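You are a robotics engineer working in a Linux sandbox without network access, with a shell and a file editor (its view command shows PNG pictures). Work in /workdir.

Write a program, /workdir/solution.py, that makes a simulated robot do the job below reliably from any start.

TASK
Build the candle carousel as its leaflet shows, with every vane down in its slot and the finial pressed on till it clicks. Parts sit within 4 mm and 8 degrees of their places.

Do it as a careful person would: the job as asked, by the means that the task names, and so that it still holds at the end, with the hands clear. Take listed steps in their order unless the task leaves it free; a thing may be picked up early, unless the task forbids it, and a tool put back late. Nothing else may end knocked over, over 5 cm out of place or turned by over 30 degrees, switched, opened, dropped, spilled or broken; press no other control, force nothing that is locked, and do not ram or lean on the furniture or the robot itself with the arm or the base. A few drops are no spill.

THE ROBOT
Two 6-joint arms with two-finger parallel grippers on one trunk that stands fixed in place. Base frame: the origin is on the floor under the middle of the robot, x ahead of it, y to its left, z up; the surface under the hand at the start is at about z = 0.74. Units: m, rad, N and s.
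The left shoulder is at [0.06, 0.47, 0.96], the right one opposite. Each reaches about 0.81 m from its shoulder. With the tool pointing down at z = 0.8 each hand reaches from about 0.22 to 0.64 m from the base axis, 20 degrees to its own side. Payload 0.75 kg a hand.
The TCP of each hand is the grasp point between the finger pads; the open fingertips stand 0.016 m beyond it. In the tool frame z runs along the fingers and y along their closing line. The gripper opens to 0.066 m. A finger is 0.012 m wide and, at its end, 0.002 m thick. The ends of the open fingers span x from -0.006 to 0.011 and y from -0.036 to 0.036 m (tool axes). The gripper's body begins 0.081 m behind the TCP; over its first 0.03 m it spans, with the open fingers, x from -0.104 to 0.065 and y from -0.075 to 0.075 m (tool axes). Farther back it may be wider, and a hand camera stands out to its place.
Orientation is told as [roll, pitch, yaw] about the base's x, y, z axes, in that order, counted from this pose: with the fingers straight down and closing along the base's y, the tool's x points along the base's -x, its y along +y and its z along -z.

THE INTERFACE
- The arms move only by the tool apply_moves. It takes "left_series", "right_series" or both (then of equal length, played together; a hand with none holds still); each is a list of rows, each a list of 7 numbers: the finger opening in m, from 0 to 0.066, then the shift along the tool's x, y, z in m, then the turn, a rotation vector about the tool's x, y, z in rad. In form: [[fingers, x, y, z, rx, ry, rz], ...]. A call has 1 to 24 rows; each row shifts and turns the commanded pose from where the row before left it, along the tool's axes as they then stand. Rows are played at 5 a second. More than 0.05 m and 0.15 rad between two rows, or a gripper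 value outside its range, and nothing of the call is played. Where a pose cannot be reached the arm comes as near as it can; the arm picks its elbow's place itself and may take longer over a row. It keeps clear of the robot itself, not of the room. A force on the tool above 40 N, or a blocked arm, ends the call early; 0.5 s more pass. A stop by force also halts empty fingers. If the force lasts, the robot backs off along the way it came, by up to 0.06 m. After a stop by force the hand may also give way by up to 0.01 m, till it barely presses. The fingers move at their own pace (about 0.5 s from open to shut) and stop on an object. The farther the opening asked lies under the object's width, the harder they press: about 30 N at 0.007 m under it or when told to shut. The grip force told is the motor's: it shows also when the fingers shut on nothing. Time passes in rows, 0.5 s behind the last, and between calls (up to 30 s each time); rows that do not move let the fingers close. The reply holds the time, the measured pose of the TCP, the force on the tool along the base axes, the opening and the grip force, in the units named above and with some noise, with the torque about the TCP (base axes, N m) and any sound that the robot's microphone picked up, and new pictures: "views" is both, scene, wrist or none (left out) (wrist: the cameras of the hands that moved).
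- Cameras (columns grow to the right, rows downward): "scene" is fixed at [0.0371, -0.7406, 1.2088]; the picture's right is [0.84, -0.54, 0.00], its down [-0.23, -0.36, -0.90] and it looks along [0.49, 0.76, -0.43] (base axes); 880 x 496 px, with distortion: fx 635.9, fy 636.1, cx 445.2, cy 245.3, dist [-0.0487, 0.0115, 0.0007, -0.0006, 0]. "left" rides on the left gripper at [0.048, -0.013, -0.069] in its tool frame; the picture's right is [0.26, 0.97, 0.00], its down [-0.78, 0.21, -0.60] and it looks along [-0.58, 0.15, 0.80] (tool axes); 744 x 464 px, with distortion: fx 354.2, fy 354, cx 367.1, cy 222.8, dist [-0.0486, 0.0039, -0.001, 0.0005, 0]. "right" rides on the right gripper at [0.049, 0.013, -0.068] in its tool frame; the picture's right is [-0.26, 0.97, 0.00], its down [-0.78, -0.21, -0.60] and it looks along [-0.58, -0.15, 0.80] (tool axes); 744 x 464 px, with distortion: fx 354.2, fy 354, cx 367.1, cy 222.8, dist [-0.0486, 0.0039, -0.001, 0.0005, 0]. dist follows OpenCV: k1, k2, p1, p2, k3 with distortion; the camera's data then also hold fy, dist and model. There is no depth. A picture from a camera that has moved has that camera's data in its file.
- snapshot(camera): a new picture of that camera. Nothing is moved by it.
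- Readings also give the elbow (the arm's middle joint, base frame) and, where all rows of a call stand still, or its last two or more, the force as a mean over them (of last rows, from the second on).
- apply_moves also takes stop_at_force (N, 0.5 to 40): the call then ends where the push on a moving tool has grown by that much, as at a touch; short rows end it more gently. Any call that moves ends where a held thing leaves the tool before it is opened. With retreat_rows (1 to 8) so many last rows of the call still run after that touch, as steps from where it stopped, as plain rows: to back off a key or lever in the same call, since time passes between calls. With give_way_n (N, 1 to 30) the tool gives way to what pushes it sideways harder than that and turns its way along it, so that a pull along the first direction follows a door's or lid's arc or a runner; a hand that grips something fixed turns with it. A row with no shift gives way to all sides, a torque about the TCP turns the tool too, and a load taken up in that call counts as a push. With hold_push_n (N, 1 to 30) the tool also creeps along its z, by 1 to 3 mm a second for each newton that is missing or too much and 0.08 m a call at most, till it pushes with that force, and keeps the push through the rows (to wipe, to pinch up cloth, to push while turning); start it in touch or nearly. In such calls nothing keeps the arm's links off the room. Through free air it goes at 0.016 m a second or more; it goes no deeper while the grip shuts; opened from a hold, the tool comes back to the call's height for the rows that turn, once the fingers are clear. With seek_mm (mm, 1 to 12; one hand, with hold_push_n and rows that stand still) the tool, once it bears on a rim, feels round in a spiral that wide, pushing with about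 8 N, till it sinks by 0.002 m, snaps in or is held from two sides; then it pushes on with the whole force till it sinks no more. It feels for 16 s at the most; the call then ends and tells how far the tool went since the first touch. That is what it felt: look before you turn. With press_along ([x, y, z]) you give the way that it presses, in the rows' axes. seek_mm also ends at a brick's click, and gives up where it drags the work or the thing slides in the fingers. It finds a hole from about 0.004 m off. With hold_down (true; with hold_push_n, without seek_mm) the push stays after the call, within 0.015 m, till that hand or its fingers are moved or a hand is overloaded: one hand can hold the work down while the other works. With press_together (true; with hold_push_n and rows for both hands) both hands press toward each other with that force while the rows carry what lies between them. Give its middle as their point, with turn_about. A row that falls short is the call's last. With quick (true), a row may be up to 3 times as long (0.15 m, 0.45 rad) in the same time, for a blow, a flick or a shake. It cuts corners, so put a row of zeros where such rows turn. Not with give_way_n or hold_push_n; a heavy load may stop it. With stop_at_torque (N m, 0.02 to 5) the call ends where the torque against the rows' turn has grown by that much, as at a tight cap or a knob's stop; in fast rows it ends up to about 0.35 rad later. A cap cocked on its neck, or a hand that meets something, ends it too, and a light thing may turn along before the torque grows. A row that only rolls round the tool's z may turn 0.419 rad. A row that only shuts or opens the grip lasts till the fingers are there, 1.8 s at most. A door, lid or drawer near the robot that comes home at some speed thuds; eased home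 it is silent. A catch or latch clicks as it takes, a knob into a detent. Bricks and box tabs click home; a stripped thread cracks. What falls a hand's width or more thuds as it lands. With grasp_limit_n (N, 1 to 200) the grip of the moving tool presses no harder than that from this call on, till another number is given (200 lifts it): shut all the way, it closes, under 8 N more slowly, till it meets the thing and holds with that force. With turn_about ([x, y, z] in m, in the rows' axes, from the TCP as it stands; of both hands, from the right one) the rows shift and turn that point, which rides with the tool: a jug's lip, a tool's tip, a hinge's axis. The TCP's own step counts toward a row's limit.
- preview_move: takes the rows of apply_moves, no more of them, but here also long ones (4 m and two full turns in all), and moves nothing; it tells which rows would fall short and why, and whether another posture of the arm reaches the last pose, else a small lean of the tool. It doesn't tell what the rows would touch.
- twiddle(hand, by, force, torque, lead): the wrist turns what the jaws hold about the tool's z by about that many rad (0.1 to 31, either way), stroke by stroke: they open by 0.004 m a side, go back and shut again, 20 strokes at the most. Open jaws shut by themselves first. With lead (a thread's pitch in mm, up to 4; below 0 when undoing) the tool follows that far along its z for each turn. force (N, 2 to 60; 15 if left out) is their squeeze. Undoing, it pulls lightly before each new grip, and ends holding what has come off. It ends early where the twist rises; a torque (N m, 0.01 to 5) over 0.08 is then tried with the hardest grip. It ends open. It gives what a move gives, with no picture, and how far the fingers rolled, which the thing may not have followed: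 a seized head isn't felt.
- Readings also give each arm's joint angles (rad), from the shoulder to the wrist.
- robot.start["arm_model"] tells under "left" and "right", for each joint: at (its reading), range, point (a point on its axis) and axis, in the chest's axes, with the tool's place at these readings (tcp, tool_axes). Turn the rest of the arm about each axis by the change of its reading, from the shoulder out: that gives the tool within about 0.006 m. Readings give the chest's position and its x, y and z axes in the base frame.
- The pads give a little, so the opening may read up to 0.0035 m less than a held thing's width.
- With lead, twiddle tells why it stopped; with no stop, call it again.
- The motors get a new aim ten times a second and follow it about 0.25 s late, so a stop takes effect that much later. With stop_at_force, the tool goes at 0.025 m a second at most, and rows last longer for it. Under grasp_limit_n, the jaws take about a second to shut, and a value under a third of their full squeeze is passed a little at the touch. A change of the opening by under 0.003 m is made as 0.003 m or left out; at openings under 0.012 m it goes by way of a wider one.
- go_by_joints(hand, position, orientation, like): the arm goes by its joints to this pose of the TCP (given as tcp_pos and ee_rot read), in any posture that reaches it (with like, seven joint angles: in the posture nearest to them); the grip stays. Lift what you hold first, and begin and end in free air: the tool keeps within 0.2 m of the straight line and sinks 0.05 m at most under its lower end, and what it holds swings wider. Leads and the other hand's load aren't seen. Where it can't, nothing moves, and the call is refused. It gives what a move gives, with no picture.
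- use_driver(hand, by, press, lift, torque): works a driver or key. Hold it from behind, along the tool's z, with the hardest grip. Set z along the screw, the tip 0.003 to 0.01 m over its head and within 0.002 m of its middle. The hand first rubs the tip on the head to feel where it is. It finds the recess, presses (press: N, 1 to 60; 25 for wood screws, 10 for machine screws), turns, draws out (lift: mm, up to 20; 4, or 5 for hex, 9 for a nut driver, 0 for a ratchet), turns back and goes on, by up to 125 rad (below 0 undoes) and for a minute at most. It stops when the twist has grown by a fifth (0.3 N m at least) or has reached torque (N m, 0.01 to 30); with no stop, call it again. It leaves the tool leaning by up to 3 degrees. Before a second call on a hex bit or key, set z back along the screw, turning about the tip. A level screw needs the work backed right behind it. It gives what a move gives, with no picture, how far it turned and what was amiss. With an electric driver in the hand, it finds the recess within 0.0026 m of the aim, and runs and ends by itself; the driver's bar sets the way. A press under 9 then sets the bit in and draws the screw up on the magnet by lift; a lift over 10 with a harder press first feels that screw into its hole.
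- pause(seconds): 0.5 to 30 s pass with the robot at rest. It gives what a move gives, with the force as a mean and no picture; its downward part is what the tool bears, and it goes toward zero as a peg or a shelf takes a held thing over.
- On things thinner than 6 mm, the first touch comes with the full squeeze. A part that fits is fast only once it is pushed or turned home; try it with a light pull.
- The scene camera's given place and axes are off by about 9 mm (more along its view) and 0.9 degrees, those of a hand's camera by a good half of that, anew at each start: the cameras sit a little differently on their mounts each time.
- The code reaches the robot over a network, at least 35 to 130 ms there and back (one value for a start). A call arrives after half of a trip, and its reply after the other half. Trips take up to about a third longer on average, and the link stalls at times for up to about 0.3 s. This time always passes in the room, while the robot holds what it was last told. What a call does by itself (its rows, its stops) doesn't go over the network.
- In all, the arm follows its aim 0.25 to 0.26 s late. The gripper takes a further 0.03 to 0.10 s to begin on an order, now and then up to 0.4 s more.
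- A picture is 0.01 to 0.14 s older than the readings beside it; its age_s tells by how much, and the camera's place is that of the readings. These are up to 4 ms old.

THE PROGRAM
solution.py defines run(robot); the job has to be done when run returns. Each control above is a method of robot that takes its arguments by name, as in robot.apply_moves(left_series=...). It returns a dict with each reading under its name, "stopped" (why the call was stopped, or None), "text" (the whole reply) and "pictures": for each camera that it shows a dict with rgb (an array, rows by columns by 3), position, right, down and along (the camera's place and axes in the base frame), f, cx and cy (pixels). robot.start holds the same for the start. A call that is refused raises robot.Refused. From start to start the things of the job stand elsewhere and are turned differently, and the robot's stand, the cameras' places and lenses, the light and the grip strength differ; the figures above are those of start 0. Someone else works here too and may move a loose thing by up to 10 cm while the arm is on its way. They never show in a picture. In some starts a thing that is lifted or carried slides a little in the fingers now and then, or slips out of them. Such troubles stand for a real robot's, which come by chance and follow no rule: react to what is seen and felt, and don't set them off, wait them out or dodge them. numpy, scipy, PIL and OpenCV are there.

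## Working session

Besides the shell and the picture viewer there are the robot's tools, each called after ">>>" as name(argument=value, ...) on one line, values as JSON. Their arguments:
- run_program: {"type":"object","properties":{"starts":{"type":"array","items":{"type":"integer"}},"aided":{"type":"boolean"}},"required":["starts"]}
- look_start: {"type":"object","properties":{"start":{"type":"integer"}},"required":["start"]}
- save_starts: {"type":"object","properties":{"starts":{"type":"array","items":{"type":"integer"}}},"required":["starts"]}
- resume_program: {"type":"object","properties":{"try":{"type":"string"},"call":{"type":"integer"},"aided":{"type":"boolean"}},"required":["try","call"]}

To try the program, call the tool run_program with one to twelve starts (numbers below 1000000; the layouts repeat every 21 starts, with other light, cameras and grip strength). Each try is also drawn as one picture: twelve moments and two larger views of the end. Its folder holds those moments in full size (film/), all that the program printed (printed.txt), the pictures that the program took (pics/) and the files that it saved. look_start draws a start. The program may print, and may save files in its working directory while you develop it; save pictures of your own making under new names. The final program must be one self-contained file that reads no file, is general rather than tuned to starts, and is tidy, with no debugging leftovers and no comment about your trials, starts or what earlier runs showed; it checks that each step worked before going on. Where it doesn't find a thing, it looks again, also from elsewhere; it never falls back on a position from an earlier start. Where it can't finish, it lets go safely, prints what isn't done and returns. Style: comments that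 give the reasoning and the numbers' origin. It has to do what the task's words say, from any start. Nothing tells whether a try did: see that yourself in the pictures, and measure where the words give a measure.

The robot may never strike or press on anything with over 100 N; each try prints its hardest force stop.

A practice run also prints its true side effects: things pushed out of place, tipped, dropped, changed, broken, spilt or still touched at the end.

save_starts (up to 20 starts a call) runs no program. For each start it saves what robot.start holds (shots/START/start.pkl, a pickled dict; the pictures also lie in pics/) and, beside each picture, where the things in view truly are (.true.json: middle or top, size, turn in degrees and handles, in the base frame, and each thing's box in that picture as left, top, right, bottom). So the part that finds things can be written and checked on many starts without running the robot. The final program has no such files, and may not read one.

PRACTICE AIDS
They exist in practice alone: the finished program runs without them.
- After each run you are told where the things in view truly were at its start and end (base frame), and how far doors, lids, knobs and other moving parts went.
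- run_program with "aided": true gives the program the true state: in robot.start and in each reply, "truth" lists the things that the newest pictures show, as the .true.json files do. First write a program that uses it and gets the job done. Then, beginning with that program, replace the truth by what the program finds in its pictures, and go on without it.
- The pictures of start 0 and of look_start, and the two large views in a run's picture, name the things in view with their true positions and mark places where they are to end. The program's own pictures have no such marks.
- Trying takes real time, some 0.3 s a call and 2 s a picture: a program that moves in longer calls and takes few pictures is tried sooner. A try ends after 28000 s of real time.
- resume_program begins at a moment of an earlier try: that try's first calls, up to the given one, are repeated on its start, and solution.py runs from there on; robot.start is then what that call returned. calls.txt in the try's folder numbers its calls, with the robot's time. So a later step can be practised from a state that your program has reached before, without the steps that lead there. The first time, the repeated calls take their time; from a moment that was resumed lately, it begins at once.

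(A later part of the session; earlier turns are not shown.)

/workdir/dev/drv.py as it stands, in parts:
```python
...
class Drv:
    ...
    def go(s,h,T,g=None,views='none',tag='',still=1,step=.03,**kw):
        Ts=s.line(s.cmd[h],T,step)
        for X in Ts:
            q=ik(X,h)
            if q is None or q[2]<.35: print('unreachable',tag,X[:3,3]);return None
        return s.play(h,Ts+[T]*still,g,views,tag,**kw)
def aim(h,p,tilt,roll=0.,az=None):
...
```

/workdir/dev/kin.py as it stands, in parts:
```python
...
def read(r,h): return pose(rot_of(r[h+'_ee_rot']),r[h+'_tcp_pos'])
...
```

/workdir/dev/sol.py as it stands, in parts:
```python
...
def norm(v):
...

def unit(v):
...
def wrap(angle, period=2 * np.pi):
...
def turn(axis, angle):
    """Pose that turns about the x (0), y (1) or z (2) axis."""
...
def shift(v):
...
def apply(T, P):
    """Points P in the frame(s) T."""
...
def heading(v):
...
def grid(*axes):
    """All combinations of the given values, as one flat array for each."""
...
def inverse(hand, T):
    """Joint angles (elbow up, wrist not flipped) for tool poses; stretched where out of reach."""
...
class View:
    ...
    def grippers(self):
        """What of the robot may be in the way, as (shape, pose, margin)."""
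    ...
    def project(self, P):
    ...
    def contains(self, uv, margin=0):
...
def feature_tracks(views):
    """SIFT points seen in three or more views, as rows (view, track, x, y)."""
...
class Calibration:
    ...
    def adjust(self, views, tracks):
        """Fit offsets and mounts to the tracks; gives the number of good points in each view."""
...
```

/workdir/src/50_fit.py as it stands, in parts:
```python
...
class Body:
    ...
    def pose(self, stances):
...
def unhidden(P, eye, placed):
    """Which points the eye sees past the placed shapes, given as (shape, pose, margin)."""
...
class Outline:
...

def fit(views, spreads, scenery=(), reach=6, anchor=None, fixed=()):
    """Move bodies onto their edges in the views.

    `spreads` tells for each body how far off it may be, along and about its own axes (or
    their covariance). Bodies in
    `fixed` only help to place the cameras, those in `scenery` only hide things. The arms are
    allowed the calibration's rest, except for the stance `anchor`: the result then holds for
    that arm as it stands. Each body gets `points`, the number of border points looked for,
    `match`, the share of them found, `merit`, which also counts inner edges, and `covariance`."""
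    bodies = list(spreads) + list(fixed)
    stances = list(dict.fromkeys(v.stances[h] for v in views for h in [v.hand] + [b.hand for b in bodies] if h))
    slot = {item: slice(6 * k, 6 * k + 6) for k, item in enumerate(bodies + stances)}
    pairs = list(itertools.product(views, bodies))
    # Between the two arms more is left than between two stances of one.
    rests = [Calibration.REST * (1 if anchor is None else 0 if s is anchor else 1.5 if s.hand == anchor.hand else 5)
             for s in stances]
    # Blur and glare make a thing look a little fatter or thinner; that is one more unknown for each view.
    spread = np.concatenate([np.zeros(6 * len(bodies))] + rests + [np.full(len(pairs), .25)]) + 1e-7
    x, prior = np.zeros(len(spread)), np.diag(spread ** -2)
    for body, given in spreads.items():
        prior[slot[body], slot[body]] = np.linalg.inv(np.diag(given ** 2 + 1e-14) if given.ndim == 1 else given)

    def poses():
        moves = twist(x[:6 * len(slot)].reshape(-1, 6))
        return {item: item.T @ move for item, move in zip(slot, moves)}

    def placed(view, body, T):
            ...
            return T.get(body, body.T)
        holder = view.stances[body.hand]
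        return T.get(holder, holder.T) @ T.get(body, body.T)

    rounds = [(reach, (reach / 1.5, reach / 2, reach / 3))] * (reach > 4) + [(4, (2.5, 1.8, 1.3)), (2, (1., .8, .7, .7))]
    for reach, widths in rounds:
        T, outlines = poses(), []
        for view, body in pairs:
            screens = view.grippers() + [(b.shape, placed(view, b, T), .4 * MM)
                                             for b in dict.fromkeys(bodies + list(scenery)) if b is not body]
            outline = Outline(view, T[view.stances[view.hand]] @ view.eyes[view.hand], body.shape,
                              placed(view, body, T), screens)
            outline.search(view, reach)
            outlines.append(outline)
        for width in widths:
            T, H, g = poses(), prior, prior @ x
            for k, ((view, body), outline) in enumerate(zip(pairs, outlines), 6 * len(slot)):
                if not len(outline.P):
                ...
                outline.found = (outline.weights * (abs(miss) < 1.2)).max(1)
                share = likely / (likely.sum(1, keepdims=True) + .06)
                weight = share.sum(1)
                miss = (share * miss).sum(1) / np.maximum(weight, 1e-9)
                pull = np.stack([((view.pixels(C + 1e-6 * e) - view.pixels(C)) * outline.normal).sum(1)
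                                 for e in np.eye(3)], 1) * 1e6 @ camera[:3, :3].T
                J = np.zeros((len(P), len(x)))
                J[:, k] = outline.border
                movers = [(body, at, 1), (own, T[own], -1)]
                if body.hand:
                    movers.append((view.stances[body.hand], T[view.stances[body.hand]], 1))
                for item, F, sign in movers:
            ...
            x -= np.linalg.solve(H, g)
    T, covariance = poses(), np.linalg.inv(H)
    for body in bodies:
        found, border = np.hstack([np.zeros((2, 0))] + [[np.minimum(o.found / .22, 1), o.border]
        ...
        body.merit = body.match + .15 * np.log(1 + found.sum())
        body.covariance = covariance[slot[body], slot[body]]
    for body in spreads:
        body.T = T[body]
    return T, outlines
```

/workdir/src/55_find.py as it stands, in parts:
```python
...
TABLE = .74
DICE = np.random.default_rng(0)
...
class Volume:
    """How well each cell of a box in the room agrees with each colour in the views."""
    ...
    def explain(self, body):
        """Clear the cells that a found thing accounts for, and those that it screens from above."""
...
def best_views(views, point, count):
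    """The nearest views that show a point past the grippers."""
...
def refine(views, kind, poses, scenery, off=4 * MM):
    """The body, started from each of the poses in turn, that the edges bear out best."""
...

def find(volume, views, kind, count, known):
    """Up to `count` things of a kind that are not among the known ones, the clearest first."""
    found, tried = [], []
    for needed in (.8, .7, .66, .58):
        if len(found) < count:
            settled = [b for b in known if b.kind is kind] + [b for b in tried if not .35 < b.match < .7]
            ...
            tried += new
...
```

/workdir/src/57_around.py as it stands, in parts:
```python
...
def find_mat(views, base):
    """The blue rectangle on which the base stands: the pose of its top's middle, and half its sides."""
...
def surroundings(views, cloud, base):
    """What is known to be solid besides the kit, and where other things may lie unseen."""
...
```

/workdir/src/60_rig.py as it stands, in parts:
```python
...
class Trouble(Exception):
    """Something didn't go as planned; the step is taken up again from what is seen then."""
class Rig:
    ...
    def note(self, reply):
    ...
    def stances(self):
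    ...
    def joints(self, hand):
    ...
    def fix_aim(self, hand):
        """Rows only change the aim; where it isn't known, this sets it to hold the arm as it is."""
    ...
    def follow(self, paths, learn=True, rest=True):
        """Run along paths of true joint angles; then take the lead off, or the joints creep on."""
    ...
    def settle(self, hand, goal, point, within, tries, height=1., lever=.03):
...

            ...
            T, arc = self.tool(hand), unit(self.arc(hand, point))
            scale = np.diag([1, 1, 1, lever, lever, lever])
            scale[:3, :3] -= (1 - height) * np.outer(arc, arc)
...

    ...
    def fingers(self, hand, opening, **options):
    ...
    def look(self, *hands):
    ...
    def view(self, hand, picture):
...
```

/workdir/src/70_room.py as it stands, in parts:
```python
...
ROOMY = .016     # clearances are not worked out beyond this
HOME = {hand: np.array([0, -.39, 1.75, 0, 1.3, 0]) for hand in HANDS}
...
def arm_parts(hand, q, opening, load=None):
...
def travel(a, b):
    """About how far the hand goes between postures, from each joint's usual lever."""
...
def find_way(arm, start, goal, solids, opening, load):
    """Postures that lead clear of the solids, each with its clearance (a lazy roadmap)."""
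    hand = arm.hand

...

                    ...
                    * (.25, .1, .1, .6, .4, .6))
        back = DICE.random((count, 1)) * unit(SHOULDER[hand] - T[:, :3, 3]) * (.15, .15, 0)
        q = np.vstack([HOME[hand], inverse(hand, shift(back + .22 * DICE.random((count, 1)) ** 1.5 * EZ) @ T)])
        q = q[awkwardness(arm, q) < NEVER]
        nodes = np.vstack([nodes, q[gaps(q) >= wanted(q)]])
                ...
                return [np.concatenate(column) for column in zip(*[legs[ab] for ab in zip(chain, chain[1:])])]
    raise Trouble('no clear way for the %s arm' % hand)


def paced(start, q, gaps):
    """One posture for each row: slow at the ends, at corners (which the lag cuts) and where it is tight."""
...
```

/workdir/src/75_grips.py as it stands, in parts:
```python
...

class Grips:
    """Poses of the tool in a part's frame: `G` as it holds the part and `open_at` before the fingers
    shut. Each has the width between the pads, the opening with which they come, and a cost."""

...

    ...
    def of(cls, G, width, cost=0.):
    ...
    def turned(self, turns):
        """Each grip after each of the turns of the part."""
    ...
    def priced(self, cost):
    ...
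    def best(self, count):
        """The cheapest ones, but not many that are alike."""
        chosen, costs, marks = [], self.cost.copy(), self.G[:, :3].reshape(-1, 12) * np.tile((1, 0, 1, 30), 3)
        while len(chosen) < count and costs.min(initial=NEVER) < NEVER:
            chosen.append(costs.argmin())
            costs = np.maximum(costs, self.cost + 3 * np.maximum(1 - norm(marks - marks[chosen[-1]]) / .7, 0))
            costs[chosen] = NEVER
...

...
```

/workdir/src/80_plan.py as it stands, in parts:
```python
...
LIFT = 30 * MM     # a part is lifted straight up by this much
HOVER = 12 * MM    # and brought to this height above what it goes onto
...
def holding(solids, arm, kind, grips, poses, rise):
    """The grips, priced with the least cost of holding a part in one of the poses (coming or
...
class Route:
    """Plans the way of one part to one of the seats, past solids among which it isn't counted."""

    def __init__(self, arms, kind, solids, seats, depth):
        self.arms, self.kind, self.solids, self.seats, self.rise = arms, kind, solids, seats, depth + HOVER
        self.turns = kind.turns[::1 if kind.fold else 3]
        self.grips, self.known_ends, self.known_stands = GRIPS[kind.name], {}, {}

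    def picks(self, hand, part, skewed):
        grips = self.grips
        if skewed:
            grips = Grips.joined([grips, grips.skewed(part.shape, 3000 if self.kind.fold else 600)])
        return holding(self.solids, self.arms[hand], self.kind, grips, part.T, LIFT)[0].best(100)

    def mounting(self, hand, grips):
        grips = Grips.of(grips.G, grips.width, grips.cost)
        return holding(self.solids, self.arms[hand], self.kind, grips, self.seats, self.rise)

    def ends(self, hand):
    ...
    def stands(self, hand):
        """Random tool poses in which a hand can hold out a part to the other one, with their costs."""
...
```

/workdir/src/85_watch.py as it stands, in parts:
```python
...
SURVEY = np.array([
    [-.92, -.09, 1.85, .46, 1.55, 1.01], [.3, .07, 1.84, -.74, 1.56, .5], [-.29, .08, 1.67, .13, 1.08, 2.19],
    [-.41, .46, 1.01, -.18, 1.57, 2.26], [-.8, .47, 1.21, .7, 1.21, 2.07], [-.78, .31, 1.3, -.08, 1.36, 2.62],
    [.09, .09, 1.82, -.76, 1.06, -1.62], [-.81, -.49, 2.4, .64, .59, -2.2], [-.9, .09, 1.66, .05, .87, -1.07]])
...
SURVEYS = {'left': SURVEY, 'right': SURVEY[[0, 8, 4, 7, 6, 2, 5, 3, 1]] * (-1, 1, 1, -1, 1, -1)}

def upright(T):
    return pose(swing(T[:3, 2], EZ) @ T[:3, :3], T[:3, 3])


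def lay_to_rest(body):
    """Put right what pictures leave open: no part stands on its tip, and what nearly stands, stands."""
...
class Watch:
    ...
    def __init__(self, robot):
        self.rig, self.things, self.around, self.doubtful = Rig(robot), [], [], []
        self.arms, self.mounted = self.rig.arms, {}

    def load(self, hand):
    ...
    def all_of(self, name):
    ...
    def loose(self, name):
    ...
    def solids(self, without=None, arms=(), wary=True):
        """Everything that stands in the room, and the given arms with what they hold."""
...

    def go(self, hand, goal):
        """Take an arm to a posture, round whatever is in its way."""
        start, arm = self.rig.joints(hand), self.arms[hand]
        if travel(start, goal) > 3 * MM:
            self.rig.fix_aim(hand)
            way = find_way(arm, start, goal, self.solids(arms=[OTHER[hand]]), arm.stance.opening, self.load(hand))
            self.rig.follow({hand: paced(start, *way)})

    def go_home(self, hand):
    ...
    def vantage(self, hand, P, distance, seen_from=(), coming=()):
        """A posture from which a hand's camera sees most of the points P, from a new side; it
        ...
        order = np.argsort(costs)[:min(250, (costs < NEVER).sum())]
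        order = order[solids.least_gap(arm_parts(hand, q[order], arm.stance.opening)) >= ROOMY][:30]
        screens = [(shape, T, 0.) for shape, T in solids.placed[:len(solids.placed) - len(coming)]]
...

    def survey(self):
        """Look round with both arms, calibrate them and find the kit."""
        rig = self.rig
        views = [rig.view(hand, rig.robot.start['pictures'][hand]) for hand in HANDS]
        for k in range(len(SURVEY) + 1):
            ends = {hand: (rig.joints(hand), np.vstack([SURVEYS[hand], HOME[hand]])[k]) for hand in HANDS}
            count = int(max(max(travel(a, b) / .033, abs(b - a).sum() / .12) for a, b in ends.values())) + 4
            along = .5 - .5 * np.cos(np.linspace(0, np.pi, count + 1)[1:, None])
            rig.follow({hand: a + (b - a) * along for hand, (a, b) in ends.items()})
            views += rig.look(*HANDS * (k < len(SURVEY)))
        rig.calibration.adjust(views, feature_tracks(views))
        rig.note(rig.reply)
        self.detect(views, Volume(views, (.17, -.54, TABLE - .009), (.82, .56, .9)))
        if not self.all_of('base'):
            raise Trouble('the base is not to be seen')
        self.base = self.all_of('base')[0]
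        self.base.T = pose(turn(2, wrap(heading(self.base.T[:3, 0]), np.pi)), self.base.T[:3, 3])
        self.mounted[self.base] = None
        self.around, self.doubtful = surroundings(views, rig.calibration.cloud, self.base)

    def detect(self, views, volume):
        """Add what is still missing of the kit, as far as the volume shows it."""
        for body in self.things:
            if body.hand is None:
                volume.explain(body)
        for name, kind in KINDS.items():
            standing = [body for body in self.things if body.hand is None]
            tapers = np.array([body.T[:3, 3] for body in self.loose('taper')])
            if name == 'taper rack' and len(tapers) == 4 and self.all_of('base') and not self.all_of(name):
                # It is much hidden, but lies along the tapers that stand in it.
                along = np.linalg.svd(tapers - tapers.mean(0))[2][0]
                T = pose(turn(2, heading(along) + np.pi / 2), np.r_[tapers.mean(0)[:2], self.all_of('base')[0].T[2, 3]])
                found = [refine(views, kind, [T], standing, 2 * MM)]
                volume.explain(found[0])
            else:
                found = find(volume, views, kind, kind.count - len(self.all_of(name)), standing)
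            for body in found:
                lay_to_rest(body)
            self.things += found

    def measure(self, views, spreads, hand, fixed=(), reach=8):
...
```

View /workdir/runs/012_start2/film.png

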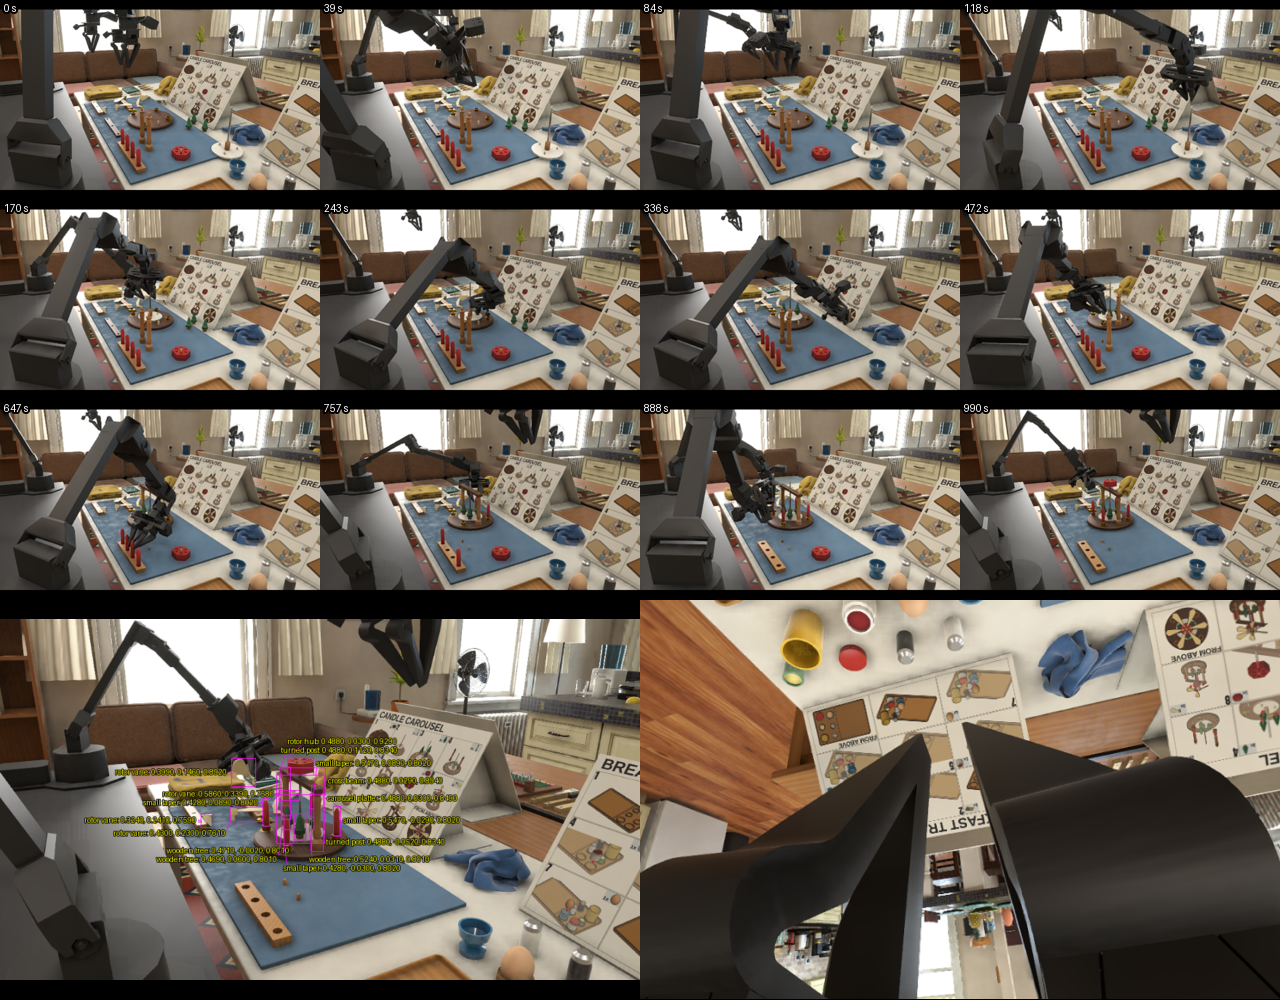

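```bash
cd /workdir && cat src/57_around.py; sed -n 1,75p src/20_calib.py; cat dev/showm.py; cat dev/tools.py | cut -c1-200
```

```text
# ---------------------------------------------------------------------------------------------
# What stands around the kit
# ---------------------------------------------------------------------------------------------

def block(x, y, z, T=np.eye(4)):
    """A box that is only there to be kept clear of (metres)."""
    return Body(Shape(Solid(WHITE, box(x, y, z) / MM, 50)), T)


def find_mat(views, base):
    """The blue rectangle on which the base stands: the pose of its top's middle, and half its sides."""
    xs, ys = np.arange(-.5, .5, 4 * MM), np.arange(-.7, .7, 4 * MM)
    P = base.T[:3, 3] + np.c_[(*grid(xs, ys), np.zeros(len(xs) * len(ys)))]
    blue, seen = np.zeros(len(P)), np.zeros(len(P))
    for view in views:
        uv = view.project(P)
        inside = view.contains(uv)
        colours = COLOUR_TABLE[colour_index(sample(view.smooth, uv[inside]))] / 255
        blue[inside] += colours[:, BLUE]
        seen[inside] += 1 - colours[:, BLACK]
    on_mat = (blue > .5 * seen + .3) | (norm(P - base.T[:3, 3]) < .13)
    patches = ndimage.label(ndimage.binary_opening(on_mat.reshape(len(xs), -1), np.ones((5, 5))))[0]
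    P = P[patches.ravel() == patches[len(xs) // 2, len(ys) // 2]]
    # The base stands square on the mat.
    T = pose(turn(2, wrap(heading(base.T[:3, 0]), np.pi)), base.T[:3, 3])
    low, high = np.percentile(apply(inv(T), P), (1, 99), axis=0)
    return T @ shift((low + high) / 2), (high - low)[:2] / 1.96


def find_boards(cloud, table):
    """Flat things that lean on the table (the leaflets), as slabs round their features."""
    cloud, found = cloud[(abs(cloud[:, 2] - table - .17) < .15) & (norm(cloud[:, :2]) < 1.15)], []
    while len(cloud) > 15:
        a = DICE.choice(cloud, 4000)
        b, c = cloud[cKDTree(cloud).query(a, min(len(cloud), 120))[1][np.arange(len(a)), DICE.integers(
            1, min(len(cloud), 120), (2, len(a)))]]
        normals = unit(cross(b - a, c - a))
        near = (abs(cloud @ normals.T - (a * normals).sum(1)) < 2 * MM) & (abs(abs(normals[:, 2]) - .45) < .35)
        on = near[:, near.sum(0).argmax()]
        if on.sum() < 15:
            break
        for _ in range(4):
            on &= norm(cloud - np.median(cloud[on], 0)) < .3
            middle = cloud[on].mean(0)
            out = np.linalg.svd(cloud[on] - middle, full_matrices=False)[2][2]
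            on = (abs((cloud - middle) @ out) < 2.5 * MM) & (norm(cloud - middle) < .3)
        out *= np.sign(out[2])
        side = unit(cross(EZ, out))
        T = pose(np.c_[side, cross(out, side), out], middle)
        P = apply(inv(T), cloud)
        low, high = np.percentile(P[on], (2, 98), axis=0)
        if out[2] < .8 and (high - low)[:2].min() > .05:
            # The print ends some 4 cm inside a board's edges.
            found.append(block((low[0] - .04, high[0] + .04), ((table - middle[2]) / T[2, 1], high[1] + .04), (-.01, 0), T))
        cloud = cloud[(abs(P[:, 2]) > .02) | (norm(P) > .3)]
    return found


def surroundings(views, cloud, base):
    """What is known to be solid besides the kit, and where other things may lie unseen."""
    mat, (deep, wide) = find_mat(views, base)
    # The mat is 8 mm thick. The arms stand on a plate that ends 0.14 m ahead and 0.1 m above the table.
    # Mat and table count as 1 mm lower than they are, since a fingertip may brush them.
    solid = [block((-deep, deep), (-wide, wide), (-.02, -1 * MM), mat), block((-1, 1), (-1, 1), (-.2, -9 * MM), mat),
             block((-.3, .14), (-.7, .7), (.5, .85))]
    solid += [block((-.1, .13), (y - .08, y + .08), (.8, 1.03)) for _, y, _ in SHOULDER.values()]
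    # Cups, cloths and the like begin about 4 cm from the mat's sides and are up to 8 cm high.
    doubtful = [block((-deep, .6), (side * (wide + .04), side), (-.02, .075), mat) for side in (1, -1)]
    doubtful.append(block((deep + .09, .6), (-1, 1), (-.02, .075), mat))
    return solid + find_boards(cloud, mat[2, 3] - 8 * MM), doubtful
# ---------------------------------------------------------------------------------------------
# Pictures and self-calibration
# ---------------------------------------------------------------------------------------------

# The hand cameras' nominal places in the tool frame, from the robot's data.
NOMINAL_EYE = {'left': twist([.0477, -.0125, -.0694, -.5438, -.4180, 1.2640]),
               'right': twist([.0477, .0125, -.0694, -.4489, -.5817, 1.7597])}


class Stance:
    """One arm at rest: its joint readings, its finger opening and where its tool truly is."""

    def __init__(self, hand, q, opening, T):
        self.hand, self.q, self.opening, self.T = hand, q, opening, T


class View:
    """A picture of a hand camera, with the stances of both arms at that moment."""

    def __init__(self, picture, hand, stances, eyes, gain):
        self.rgb, self.hand, self.stances, self.eyes = picture['rgb'], hand, stances, eyes
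        own = mat_gain(self.rgb)
        self.gain = gain if own is None else own
        self.f = np.array([picture['f'], picture['fy']])
        self.centre = np.array([picture['cx'], picture['cy']])
        self.dist = np.array(picture['dist'])
        self.size = np.array(self.rgb.shape[1::-1])

    @property
    def T(self):
        return self.stances[self.hand].T @ self.eyes[self.hand]

    @cached_property
    def smooth(self):
        return np.minimum(cv2.GaussianBlur(np.float32(self.rgb * self.gain), (0, 0), .6) + .5, 255).astype(np.uint8)

    def grippers(self):
        """What of the robot may be in the way, as (shape, pose, margin)."""
        other = self.stances[OTHER[self.hand]]
        return [(PALM, other.T, 2 * MM)] + [(finger, T, .7 * MM) for stance in self.stances.values()
                                            for finger, T in finger_poses(stance.T, stance.opening)]

    def pixels(self, C):
        """Pixels of points given in the camera's frame; far off for those out of its view."""
        z = np.maximum(C[..., 2], 1e-4)
        x, y = np.clip(C[..., 0] / z, -2, 2), np.clip(C[..., 1] / z, -2, 2)
        k1, k2, p1, p2 = self.dist[:4]
        r2 = x * x + y * y
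        scale = 1 + r2 * (k1 + k2 * r2) + 2 * (p1 * y + p2 * x)
        return np.stack([x * scale + p2 * r2, y * scale + p1 * r2], -1) * self.f + self.centre

    def project(self, P):
        return self.pixels(apply(inv(self.T), P))

    def contains(self, uv, margin=0):
        return ((uv >= margin) & (uv <= self.size - 1 - margin)).all(-1)

    def undistorted(self, uv):
        K = np.array([[self.f[0], 0, self.centre[0]], [0, self.f[1], self.centre[1]], [0, 0, 1]])
        return cv2.undistortPoints(np.asarray(uv, float).reshape(-1, 1, 2), K, self.dist)[:, 0]

    def rays(self, uv):
        xy = self.undistorted(uv)
        return unit(np.c_[xy, np.ones(len(xy))] @ self.T[:3, :3].T)


def feature_tracks(views):
    """SIFT points seen in three or more views, as rows (view, track, x, y)."""
    sift, found = cv2.SIFT_create(1500, contrastThreshold=.02), []
    for view in views:
        keys, desc = sift.detectAndCompute(cv2.cvtColor(view.rgb, cv2.COLOR_RGB2GRAY), None)
        if len(keys) < 20:
            found.append(None)
            continue
        # OpenCV's SIFT doubles the picture first, which moves its points by a quarter pixel.
from harness import *
from tools import overlay,sheet
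def loadm(run,n): return undump('/workdir/runs/%s/m_%04d.pkl'%(run,n))
if __name__=='__main__':
    run=sys.argv[1];ims=[];lab=[];full='f' in sys.argv
    for n in [int(a) for a in sys.argv[2:] if a.isdigit()]:
        views,bodies,things,T,b0,sp=loadm(run,n)
        if len(bodies)>1:
            P=[b.pose(views[0].stances) for b in bodies];print(n,mm(between(P[1],P[0])),'sd',np.sqrt(np.diag(bodies[0].covariance))[:3]*1e3)
        for v in views:
            b=bodies[0];c=v.project(apply(b.pose(v.stances),np.array([[0,0,0.]])))[0].astype(int);c=np.clip(c,(150,110),(594,354))
            ims.append(overlay(v,bodies,T,1 if full else 2.3,box=[0,0,744,464] if full else [c[0]-150,c[1]-110,c[0]+150,c[1]+110],gain=1.4));lab.append('%d %s'%(n,v.hand))
    sheet(ims,2,labels=lab)
import sys,pickle;sys.path.insert(0,'/workdir/dev')
from sol import *
from sheet import sheet
np.set_printoptions(precision=2,suppress=True,linewidth=200)
def loadcal(run):
    r=pickle.load(open(f'/workdir/runs/{run}/cal.pkl','rb'));g={h:np.ones(3) for h in HANDS}
    for v in r[1]:
        own=mat_gain(v.rgb);v.gain=g[v.hand]=g[v.hand] if own is None else own
    return r
def rectify(v,o,ex,ey,xr,yr,s=8,gridmm=5,gain=1.):
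    """picture on the plane o + x ex + y ey (mm), y up"""
    xs=np.arange(xr[0]*s,xr[1]*s)/s;ys=np.arange(yr[1]*s,yr[0]*s,-1)/s
    P=o+xs[None,:,None]*MM*ex+ys[:,None,None]*MM*ey
    uv=v.project(P.reshape(-1,3)).reshape(len(ys),len(xs),2).astype(np.float32)
    im=cv2.remap(v.rgb,uv[...,0],uv[...,1],cv2.INTER_CUBIC)[...,::-1].copy()
    if gain!=1: im=np.clip(255*(im/255.)**(1/gain),0,255).astype(np.uint8)
    for x in range(int(np.ceil(xr[0]/gridmm))*gridmm,xr[1],gridmm):
        for y in range(int(np.ceil(yr[0]/gridmm))*gridmm,yr[1],gridmm):
            c=(int((x-xr[0])*s),int((yr[1]-y)*s));cv2.circle(im,c,2 if x%(2*gridmm)==0 and y%(2*gridmm)==0 else 1,(255,255,0) if x and y else (255,0,255),-1)
        if x%(2*gridmm)==0: cv2.putText(im,str(x),(int((x-xr[0])*s)-8,len(ys)-4),0,.4,(255,0,255),1)
    for y in range(int(np.ceil(yr[0]/gridmm))*gridmm,yr[1],gridmm):
        if y%(2*gridmm)==0: cv2.putText(im,str(y),(0,int((yr[1]-y)*s)+4),0,.4,(255,0,255),1)
    return im
def side(v,o,xr,yr,s=8,axis=EZ,**k):
    o=np.array(o,float);return rectify(v,o,unit(cross(o-v.T[:3,3],axis)),axis,xr,yr,s,**k)
def triang(vs,uvs):
    A=0;b=0
    for v,uv in zip(vs,uvs):
        d=v.rays([uv])[0];M=np.eye(3)-np.outer(d,d);A=A+M;b=b+M@v.T[:3,3]
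    p=np.linalg.solve(A,b);return p,np.array([norm(v.project(p[None])[0]-uv) for v,uv in zip(vs,uvs)])
def overlay(v,bodies,T={},scale=3,box=None,pad=10,gain=1.,screens=True,maxw=None):
    st=v.stances[v.hand];cam=T.get(st,st.T)@v.eyes[v.hand];O=[]
    pl=lambda b:(T.get(v.stances[b.hand],v.stances[b.hand].T) if b.hand else np.eye(4))@b.T
    for b in bodies: O.append(Outline(v,cam,b.shape,pl(b),(v.grippers()+[(o.shape,pl(o),0) for o in bodies if o is not b])*screens))
    uv=np.vstack([o.uv for o in O])
    if box is None:
        if not len(uv): return np.zeros((10,10,3),np.uint8)
        box=np.r_[np.maximum(uv.min(0)-pad,0),np.minimum(uv.max(0)+pad,v.size)].astype(int)
    if maxw: scale=min(scale,maxw/max(box[2]-box[0],box[3]-box[1]))
    im=cv2.resize(v.rgb[box[1]:box[3],box[0]:box[2],::-1],None,fx=scale,fy=scale,interpolation=cv2.INTER_CUBIC)
    if gain!=1: im=np.clip(255*(im/255.)**(1/gain),0,255).astype(np.uint8)
    for o in O:
        for p,b in zip(o.uv,o.border): cv2.circle(im,tuple((((p-box[:2]+.5)*scale-.5)*16).astype(int)),12,(255,0,255) if b else (255,255,0),-1,cv2.LINE_AA,4)
    return im
def shapefit(make,params,free,sets,rounds=3,sig=None,reach=5,verbose=True):
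    """sets: list of (views, [bodies], spread). make(params)->Shape"""
    p=dict(params)
    for it in range(rounds):
        sh=make(p);data=[]
        for views,bodies,spread in sets:
            for b in bodies:b.shape=sh
            T,O=fit(views,{b:spread for b in bodies},reach=reach if it==0 else 4)
            for (v,b),o in zip(itertools.product(views,bodies),O):
                if len(o.P)<5: continue
                o.search(v,3);k=(o.weights*np.exp(-.5*(o.offsets/1.5)**2)).argmax(1);i=np.arange(len(k));w=o.weights[i,k];ok=w>.08
                st=v.stances[v.hand];cam=T[st]@v.eyes[v.hand];at=(T[v.stances[b.hand]] if b.hand else np.eye(4))@b.T
                data.append((v,b,cam,at,o.P[ok],o.normal[ok],(o.uv+o.offsets[i,k,None]*o.normal)[ok],w[ok],o.border[ok]))
        def res(sh):
            out=[]
            for v,b,cam,at,P,n,uv,w,bd in data:
                Q,al,ou,_,_=sh.outline(apply(inv(at),cam[:3,3]));M=inv(cam)@at
                j=cKDTree(Q).query(P)[1];q=Q[j]+al[j]*((P-Q[j])*al[j]).sum(1,keepdims=True)
                out.append(((v.pixels(apply(M,q))-uv)*n).sum(1))
            return np.concatenate(out)
        r=res(sh);J=[]
        for k in free:
            J.append((res(make({**p,k:p[k]+.05}))-res(make({**p,k:p[k]-.05})))/.1)
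        J=np.clip(np.array(J).T,-30,30);B=list(dict.fromkeys(d[1] for d in data));S=list(dict.fromkeys(id(d[0]) for d in data));extra=np.zeros((len(r),6*len(B)+7*len(S)));i0=0
        for v,b,cam,at,P,n,uv,w,bd in data:
            f=lambda A,C:(v.pixels(apply(inv(cam@C)@at@A,P))*n).sum(1);I=np.eye(4);s=slice(i0,i0+len(P));i0+=len(P)
            for a in range(6):
                e=twist(np.eye(6)[a]*1e-6);extra[s,6*B.index(b)+a]=(f(e,I)-f(I,I))*1e6;extra[s,6*len(B)+7*S.index(id(v))+a]=(f(I,e)-f(I,I))*1e6
            extra[s,6*len(B)+7*S.index(id(v))+6]=bd
        spr={b:sp for _,bs,sp in sets for b in bs}
        sd=np.concatenate([[(sig or {}).get(k,1.5) for k in free]]+[spr[b]+1e-7 for b in B]+[np.r_[Calibration.REST,.1]]*len(S));A=np.c_[J,extra];x=np.zeros(len(sd));w0=np.concatenate([d[7] for d in d
        for _ in range(8):
            w=w0/(.5**2+(r+A@x)**2)*2;H=(A.T*w)@A+np.diag(sd**-2.);x=-np.linalg.solve(H,(A.T*w)@r)
        for k,d in zip(free,x): p[k]+=d
        for k,b in enumerate(B): b.T=b.T@twist(x[len(free)+6*k:][:6])
        e=np.sqrt(np.diag(np.linalg.inv(H)))
    sh=make(p)
    for _,bs,_ in sets:
        for b in bs:b.shape=sh
    if verbose: print('med px %.2f'%np.median(abs(r+A@x)),' '.join('%s=%.2f(%.2f)'%(k,p[k],s) for k,s in zip(free,e)))
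    return p
UP=np.array([5*MM,5*MM,3*MM,.01,.01,.1]);ANY=np.array([5*MM]*3+[.2]*3)
def near(V,p,d=.3):
    return [v for v in V if norm(v.T[:3,3]-p)<d and v.contains(v.project(np.array([p])),20)[0]]
PAL=np.array([(60,60,60),(0,0,255),(0,140,255),(0,200,0),(160,255,220),(0,220,255),(40,60,160),(255,255,255),(128,128,128),(255,100,0)])
def topmap(vol,s=2):
    A=vol.agree.max(3).astype(float);A[[BLACK,WHITE,STEEL]]*=.5;im=PAL[A.argmax(0)]*A.max(0)[...,None]/255
    return cv2.resize(im[::-1,::-1].astype(np.uint8),None,fx=s,fy=s,interpolation=cv2.INTER_NEAREST)
```

```bash
cd /workdir && python - <<'E'
import re
def sub(f,a,b,n=1):
    s=open(f).read();assert s.count(a)>=1,(f,a);open(f,'w').write(s.replace(a,b) if n==0 else s.replace(a,b,n))
f='src/50_fit.py'
sub(f,"def fit(views, spreads, scenery=(), reach=6, anchor=None, fixed=()):","def fit(views, spreads, scenery=(), reach=6, anchor=None, riders=()):")
sub(f,'''    `spreads` tells for each body how far off it may be, along and about its own axes (or
    their covariance). Bodies in
    `fixed` only help to place the cameras, those in `scenery` only hide things. The arms are
    allowed the calibration's rest, except for the stance `anchor`: the result then holds for
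    that arm as it stands. Each body gets `points`, the number of border points looked for,
    `match`, the share of them found, `merit`, which also counts inner edges, and `covariance`."""
    bodies = list(spreads) + list(fixed)
''','''    `spreads` tells for each body how far off it may be, along and about its own axes (or gives
    the covariance). `riders` are pairs of a further body and the one that it helps to place;
    those in `scenery` only hide things. The arms are allowed the calibration's rest, except for
    the stance `anchor`: the result then holds for that arm as it stands. Each body gets `points`,
    the number of border points looked for, `match`, the share of them found, and `merit`, which
    also counts inner edges. Gives the fitted poses of bodies and stances."""
    leaders = {body: body for body in spreads} | dict(riders)
    bodies = list(leaders)
''')
sub(f,"for k, item in enumerate(bodies + stances)}","for k, item in enumerate([*spreads, *stances])}")
sub(f,"np.zeros(6 * len(bodies))]","np.zeros(6 * len(spreads))]")
sub(f,'''        return {item: item.T @ move for item, move in zip(slot, moves)}
''','''        T = {item: item.T @ move for item, move in zip(slot, moves)}
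        return T | {rider: T[leader] @ inv(leader.T) @ rider.T for rider, leader in riders}
''')
sub(f,'''            screens = view.grippers() + [(b.shape, placed(view, b, T), .4 * MM)
                                             for b in''','''            screens = view.grippers() + [(b.shape, placed(view, b, T), .4 * MM)
                                         for b in''')
sub(f,"movers = [(body, at, 1), (own, T[own], -1)]","movers = [(leaders[body], placed(view, leaders[body], T), 1), (own, T[own], -1)]")
sub(f,"    T, covariance = poses(), np.linalg.inv(H)\n","    T = poses()\n")
sub(f,"        body.covariance = covariance[slot[body], slot[body]]\n","")
sub(f,"    return T, outlines\n","    return T\n")
f='src/55_find.py'
sub(f,"def find(volume, views, kind, count, known):","def find(volume, views, kind, count, known, least):")
sub(f,"    for needed in (.8, .7, .66, .58):\n","    for needed in np.maximum((.8, .7, .66, .58), least):\n")
f='src/60_rig.py'
sub(f,'''            scale = np.diag([1, 1, 1, lever, lever, lever])''','''            scale = np.diag([1, 1, 1, lever, lever, lever])''')
f='src/57_around.py'
sub(f,'''def surroundings(views, cloud, base):
    """What is known to be solid besides the kit, and where other things may lie unseen."""
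    mat, (deep, wide) = find_mat(views, base)
''','''def surroundings(mat, deep, wide, cloud):
    """What is known to be solid besides the kit, and where other things may lie unseen."""
''')
sub(f,"(high - low)[:2] / 1.96","*(high - low)[:2] / 1.96")
f='src/70_room.py'
sub(f,'''        back = DICE.random((count, 1)) * unit(SHOULDER[hand] - T[:, :3, 3]) * (.15, .15, 0)
        q = np.vstack([HOME[hand], inverse(hand, shift(back + .22 * DICE.random((count, 1)) ** 1.5 * EZ) @ T)])
''','''        # Ways mostly open upwards, towards the shoulder, or back along the fingers.
        back, up, out = DICE.random((3, count, 1)) ** 1.5
        away = back * unit(SHOULDER[hand] - T[:, :3, 3]) * (.15, .15, 0) + .22 * up * EZ - .08 * out * T[:, :3, 2]
        q = np.vstack([HOME[hand], inverse(hand, shift(away) @ T)])
''')
f='src/80_plan.py'
sub(f,'''    """Plans the way of one part to one of the seats, past solids among which it isn't counted."""

    def __init__(self, arms, kind, solids, seats, depth):
        self.arms, self.kind, self.solids, self.seats, self.rise = arms, kind, solids, seats, depth + HOVER
''','''    """Plans the way of one part to one of the seats, past solids among which it isn't counted.
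    Tool poses like the `shunned` ones, in which something has gone wrong, cost more."""

    def __init__(self, arms, kind, solids, seats, depth, shunned):
        self.arms, self.kind, self.solids, self.seats, self.rise = arms, kind, solids, seats, depth + HOVER
        self.shunned = shunned
''')
sub(f,'''        return holding(self.solids, self.arms[hand], self.kind, grips, part.T, LIFT)[0].best(100)
''','''        return self.holding(hand, grips, part.T, LIFT)[0].best(100)
''')
sub(f,'''    def picks(self, hand, part, skewed):
''','''    def holding(self, hand, grips, poses, rise):
        grips, T = holding(self.solids, self.arms[hand], self.kind, grips, poses, rise)
        return grips.priced(grips.cost + sum(2 * resemblance(T, S) for S in self.shunned)), T

    def picks(self, hand, part, skewed):
''')
sub(f,'''        grips = Grips.of(grips.G, grips.width, grips.cost)
        return holding(self.solids, self.arms[hand], self.kind, grips, self.seats, self.rise)
''','''        return self.holding(hand, Grips.of(grips.G, grips.width, grips.cost), self.seats, self.rise)
''')
f='src/75_grips.py'
sub(f,'''        chosen, costs, marks = [], self.cost.copy(), self.G[:, :3].reshape(-1, 12) * np.tile((1, 0, 1, 30), 3)
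''','''        chosen, costs = [], self.cost.copy()
''')
sub(f,"3 * np.maximum(1 - norm(marks - marks[chosen[-1]]) / .7, 0))","3 * resemblance(self.G, self.G[chosen[-1]]))")
sub(f,'''class Grips:
''','''def resemblance(A, B):
    """1 for equal tool poses, falling to 0 at about 23 mm or 35 degrees between them."""
    return np.maximum(1 - norm(norm((A - B)[..., :3, :] * (1, 0, 1, 30))) / .7, 0)


class Grips:
''')
f='src/85_watch.py'
s=open(f).read()
i=s.index('    def survey(self):')
s=s[:i]+'''    def survey(self):
        """Look round with both arms, calibrate them and find the kit."""
        rig = self.rig
        views = [rig.view(hand, rig.robot.start['pictures'][hand]) for hand in HANDS]
        for k in range(len(SURVEY) + 1):
            ends = {hand: (rig.joints(hand), np.vstack([SURVEYS[hand], HOME[hand]])[k]) for hand in HANDS}
            count = int(max(max(travel(a, b) / .033, abs(b - a).sum() / .12) for a, b in ends.values())) + 4
            along = .5 - .5 * np.cos(np.linspace(0, np.pi, count + 1)[1:, None])
            rig.follow({hand: a + (b - a) * along for hand, (a, b) in ends.items()})
            views += rig.look(*HANDS * (k < len(SURVEY)))
        rig.calibration.adjust(views, feature_tracks(views))
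        rig.note(rig.reply)
        self.detect(views, GROUND, .62)
        if not self.all_of('base'):
            raise Trouble('the base is not to be seen')
        self.base = self.all_of('base')[0]
        self.base.T = pose(turn(2, wrap(heading(self.base.T[:3, 0]), np.pi)), self.base.T[:3, 3])
        self.mounted[self.base], self.mat = None, find_mat(views, self.base)
        self.around, self.doubtful = surroundings(*self.mat, rig.calibration.cloud)
        self.search(views)

    def missing(self):
        return [name for name, kind in KINDS.items() if len(self.all_of(name)) < kind.count]

    def detect(self, views, P, least):
        """Add what is missing of the kit, as far as the views show it over the points P."""
        volume = Volume(views, (*P.min(0)[:2] - .03, TABLE - .009), (*P.max(0)[:2] + .03, .9))
        for body in self.things:
            if body.hand is None:
                volume.explain(body)
        for name in self.missing():
            kind, standing = KINDS[name], [body for body in self.things if body.hand is None]
            tapers = np.array([body.T[:3, 3] for body in self.loose('taper')])
            if name == 'taper rack' and len(tapers) == 4 and self.all_of('base'):
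                # It is much hidden, but lies along the tapers that stand in it.
                along = np.linalg.svd(tapers - tapers.mean(0))[2][0]
                T = pose(turn(2, heading(along) + np.pi / 2), np.r_[tapers.mean(0)[:2], self.all_of('base')[0].T[2, 3]])
                found = [refine(views, kind, [T], standing, 2 * MM)]
                volume.explain(found[0])
            else:
                found = find(volume, views, kind, kind.count - len(self.all_of(name)), standing, least)
            for body in found:
                lay_to_rest(body)
            self.things += found

    def forget(self, body):
        """A part is not where it was thought to be; it will be looked for there first."""
        self.lost.append(apply(body.pose(self.rig.stances), body.shape.middle))
        self.things.remove(body)
        self.mounted.pop(body, None)
        for rider in [rider for rider, support in self.mounted.items() if support is body]:
            self.forget(rider)

    def look_round(self, P, views, times=3):
        """Add to the views till they show nearly all of the points P so many times, from near."""
        def shown(view):
            eye = view.T[:3, 3]
            screens = view.grippers() + [(body.shape, body.pose(view.stances), 0.) for body in self.things if not body.hand]
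            return view.contains(view.project(P), 20) & (norm(P - eye) < .38) & unhidden(P, eye, screens)

        near, lack = norm(P[:, None] - P) < .1, np.full(len(P), float(times)) - sum(map(shown, views))
        while (need := near @ np.maximum(lack, 0)).max() > .3 * near.sum(1).max():
            patch = near[need.argmax()]
            middle = P[patch].mean(0)
            eyes = [view.T[:3, 3] for view in best_views(views, middle, times)]
            # What no camera gets to see is given up after a few tries.
            lack[patch] -= .5
            for hand in sorted(HANDS, key=lambda hand: norm(SHOULDER[hand] - middle) + .3 * bool(self.load(hand))):
                q = self.vantage(hand, P[patch], .19, eyes)
                if q is not None and self.go(hand, q, insist=False):
                    views += self.rig.look(hand)
                    lack -= shown(views[-1]) * np.where(patch, .5, 1)
                    break

    def search(self, views, guesses=()):
        """Look for what is missing: where it was lost, then farther and farther round. The
        guesses, pairs of a kind and a pose, are tried first."""
        places, self.lost = np.reshape(self.lost, (-1, 3)), []
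        away = norm(GROUND[:, None, :2] - places[:, :2]).min(1, initial=9)
        for radius, times, least in ((.13, 4, .7), (.26, 3, .68), (99, 4, .58)):
            P = GROUND[away < radius]
            if len(P) and self.missing():
                self.look_round(P, views, times)
                self.recheck(views)
                for kind, T in guesses:
                    body = refine(views, kind, [T], self.things)
                    if body.match > .75 and body.points > 80 and kind.name in self.missing():
                        self.things.append(body)
                self.detect(views, P, least)

    def recheck(self, views):
        """Put right the loose parts that the views show, and forget those that are not there."""
        for body in [body for body in self.things if not (body in self.mounted or body.hand or body.kind.fixed)]:
            seen = refine(views, body.kind, [body.T], [other for other in self.things if other is not body], 2.5 * MM)
            if seen.points > 80 and seen.match > .62:
                body.T = seen.T
                lay_to_rest(body)
            elif seen.points > 120 and seen.match < .45:
                self.forget(body)

    def measure(self, views, spreads, hand, reach=8):
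        """Fit bodies for the use of one arm as it stands; what is mounted on them moves along."""
        before = {body: body.T for body in spreads}
        # The platter spins freely, and its trees show better than it does how far it has turned.
        riders = [(tree, body) for tree, body in self.mounted.items()
                  if tree.kind.name == 'tree' and body in spreads and tree not in spreads]
        poses = fit(views, spreads, self.things, reach, self.arms[hand].stance, riders)
        for body, T in before.items():
            self.move_riders(body, body.T @ inv(T), spreads)
        return poses

    def move_riders(self, body, move, but=()):
        for rider, support in self.mounted.items():
            if support is body and rider not in but:
                rider.T = move @ rider.T
                self.move_riders(rider, move, but)
'''
s=s.replace("        self.arms, self.mounted = self.rig.arms, {}\n","        self.arms, self.mounted, self.lost, self.base, self.mat = self.rig.arms, {}, [], None, None\n")
s=s.replace('''    def go(self, hand, goal):
        """Take an arm to a posture, round whatever is in its way."""
        start, arm = self.rig.joints(hand), self.arms[hand]
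        if travel(start, goal) > 3 * MM:
            self.rig.fix_aim(hand)
            way = find_way(arm, start, goal, self.solids(arms=[OTHER[hand]]), arm.stance.opening, self.load(hand))
            self.rig.follow({hand: paced(start, *way)})
''','''    def go(self, hand, goal, insist=True):
        """Take an arm to a posture, round whatever is in its way; tells whether there was a way."""
        start, arm = self.rig.joints(hand), self.arms[hand]
        if travel(start, goal) < 3 * MM:
            return True
        way = find_way(arm, start, goal, self.solids(arms=[OTHER[hand]]), arm.stance.opening, self.load(hand))
        if way:
            self.rig.fix_aim(hand)
            self.rig.follow({hand: paced(start, *way)})
        elif insist:
            raise Trouble('there is no clear way for the %s arm' % hand)
        return bool(way)
''')
s=s.replace("arm_parts(hand, q[order], arm.stance.opening)) >= ROOMY][:30]","arm_parts(hand, q[order], arm.stance.opening, self.load(hand))) >= ROOMY][:30]")
s=s.replace("\n\n\ndef upright(T):","\n# The part of the table that the arms can work on, a little above its top.\nGROUND = np.stack(grid(np.linspace(.2, .78, 20), np.linspace(-.52, .52, 35), [TABLE + .02]), -1)\n\n\ndef upright(T):")
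open(f,'w').write(s)
sub('src/70_room.py',"    raise Trouble('no clear way for the %s arm' % hand)\n","    return None\n")
sub('src/70_room.py','''each with its clearance (a lazy roadmap)."""''','''and their clearances (a lazy roadmap); None if none do."""''')
E
grep -n "fit(" src/*.py dev/*.py | grep -v "def \|shapefit" | cut -c1-150
```

```text
src/55_find.py:163:            fit(near, {body: kind.spread(off)}, scenery, reach=8)
src/85_watch.py:204:        poses = fit(views, spreads, self.things, reach, self.arms[hand].stance, riders)
dev/sol.py:1031:            fit(near, {body: kind.spread(off)}, scenery, reach=8)
dev/sol.py:1892:        poses, _ = fit(views, spreads, self.things, reach, self.arms[hand].stance, fixed)
dev/tools.py:52:            T,O=fit(views,{b:spread for b in bodies},reach=reach if it==0 else 4)
dev/truthfit.py:26:        for b in G: fit(W,{b:np.array([4*MM]*3+[.15]*3)},reach=8)
dev/truthfit.py:29:    b=Body(BASE,shift([p[0]+.11,p[1]+.172,.748]));fit(near(V,b.T[:3,3],.5),{b:UP},reach=10);B.append(b)
```

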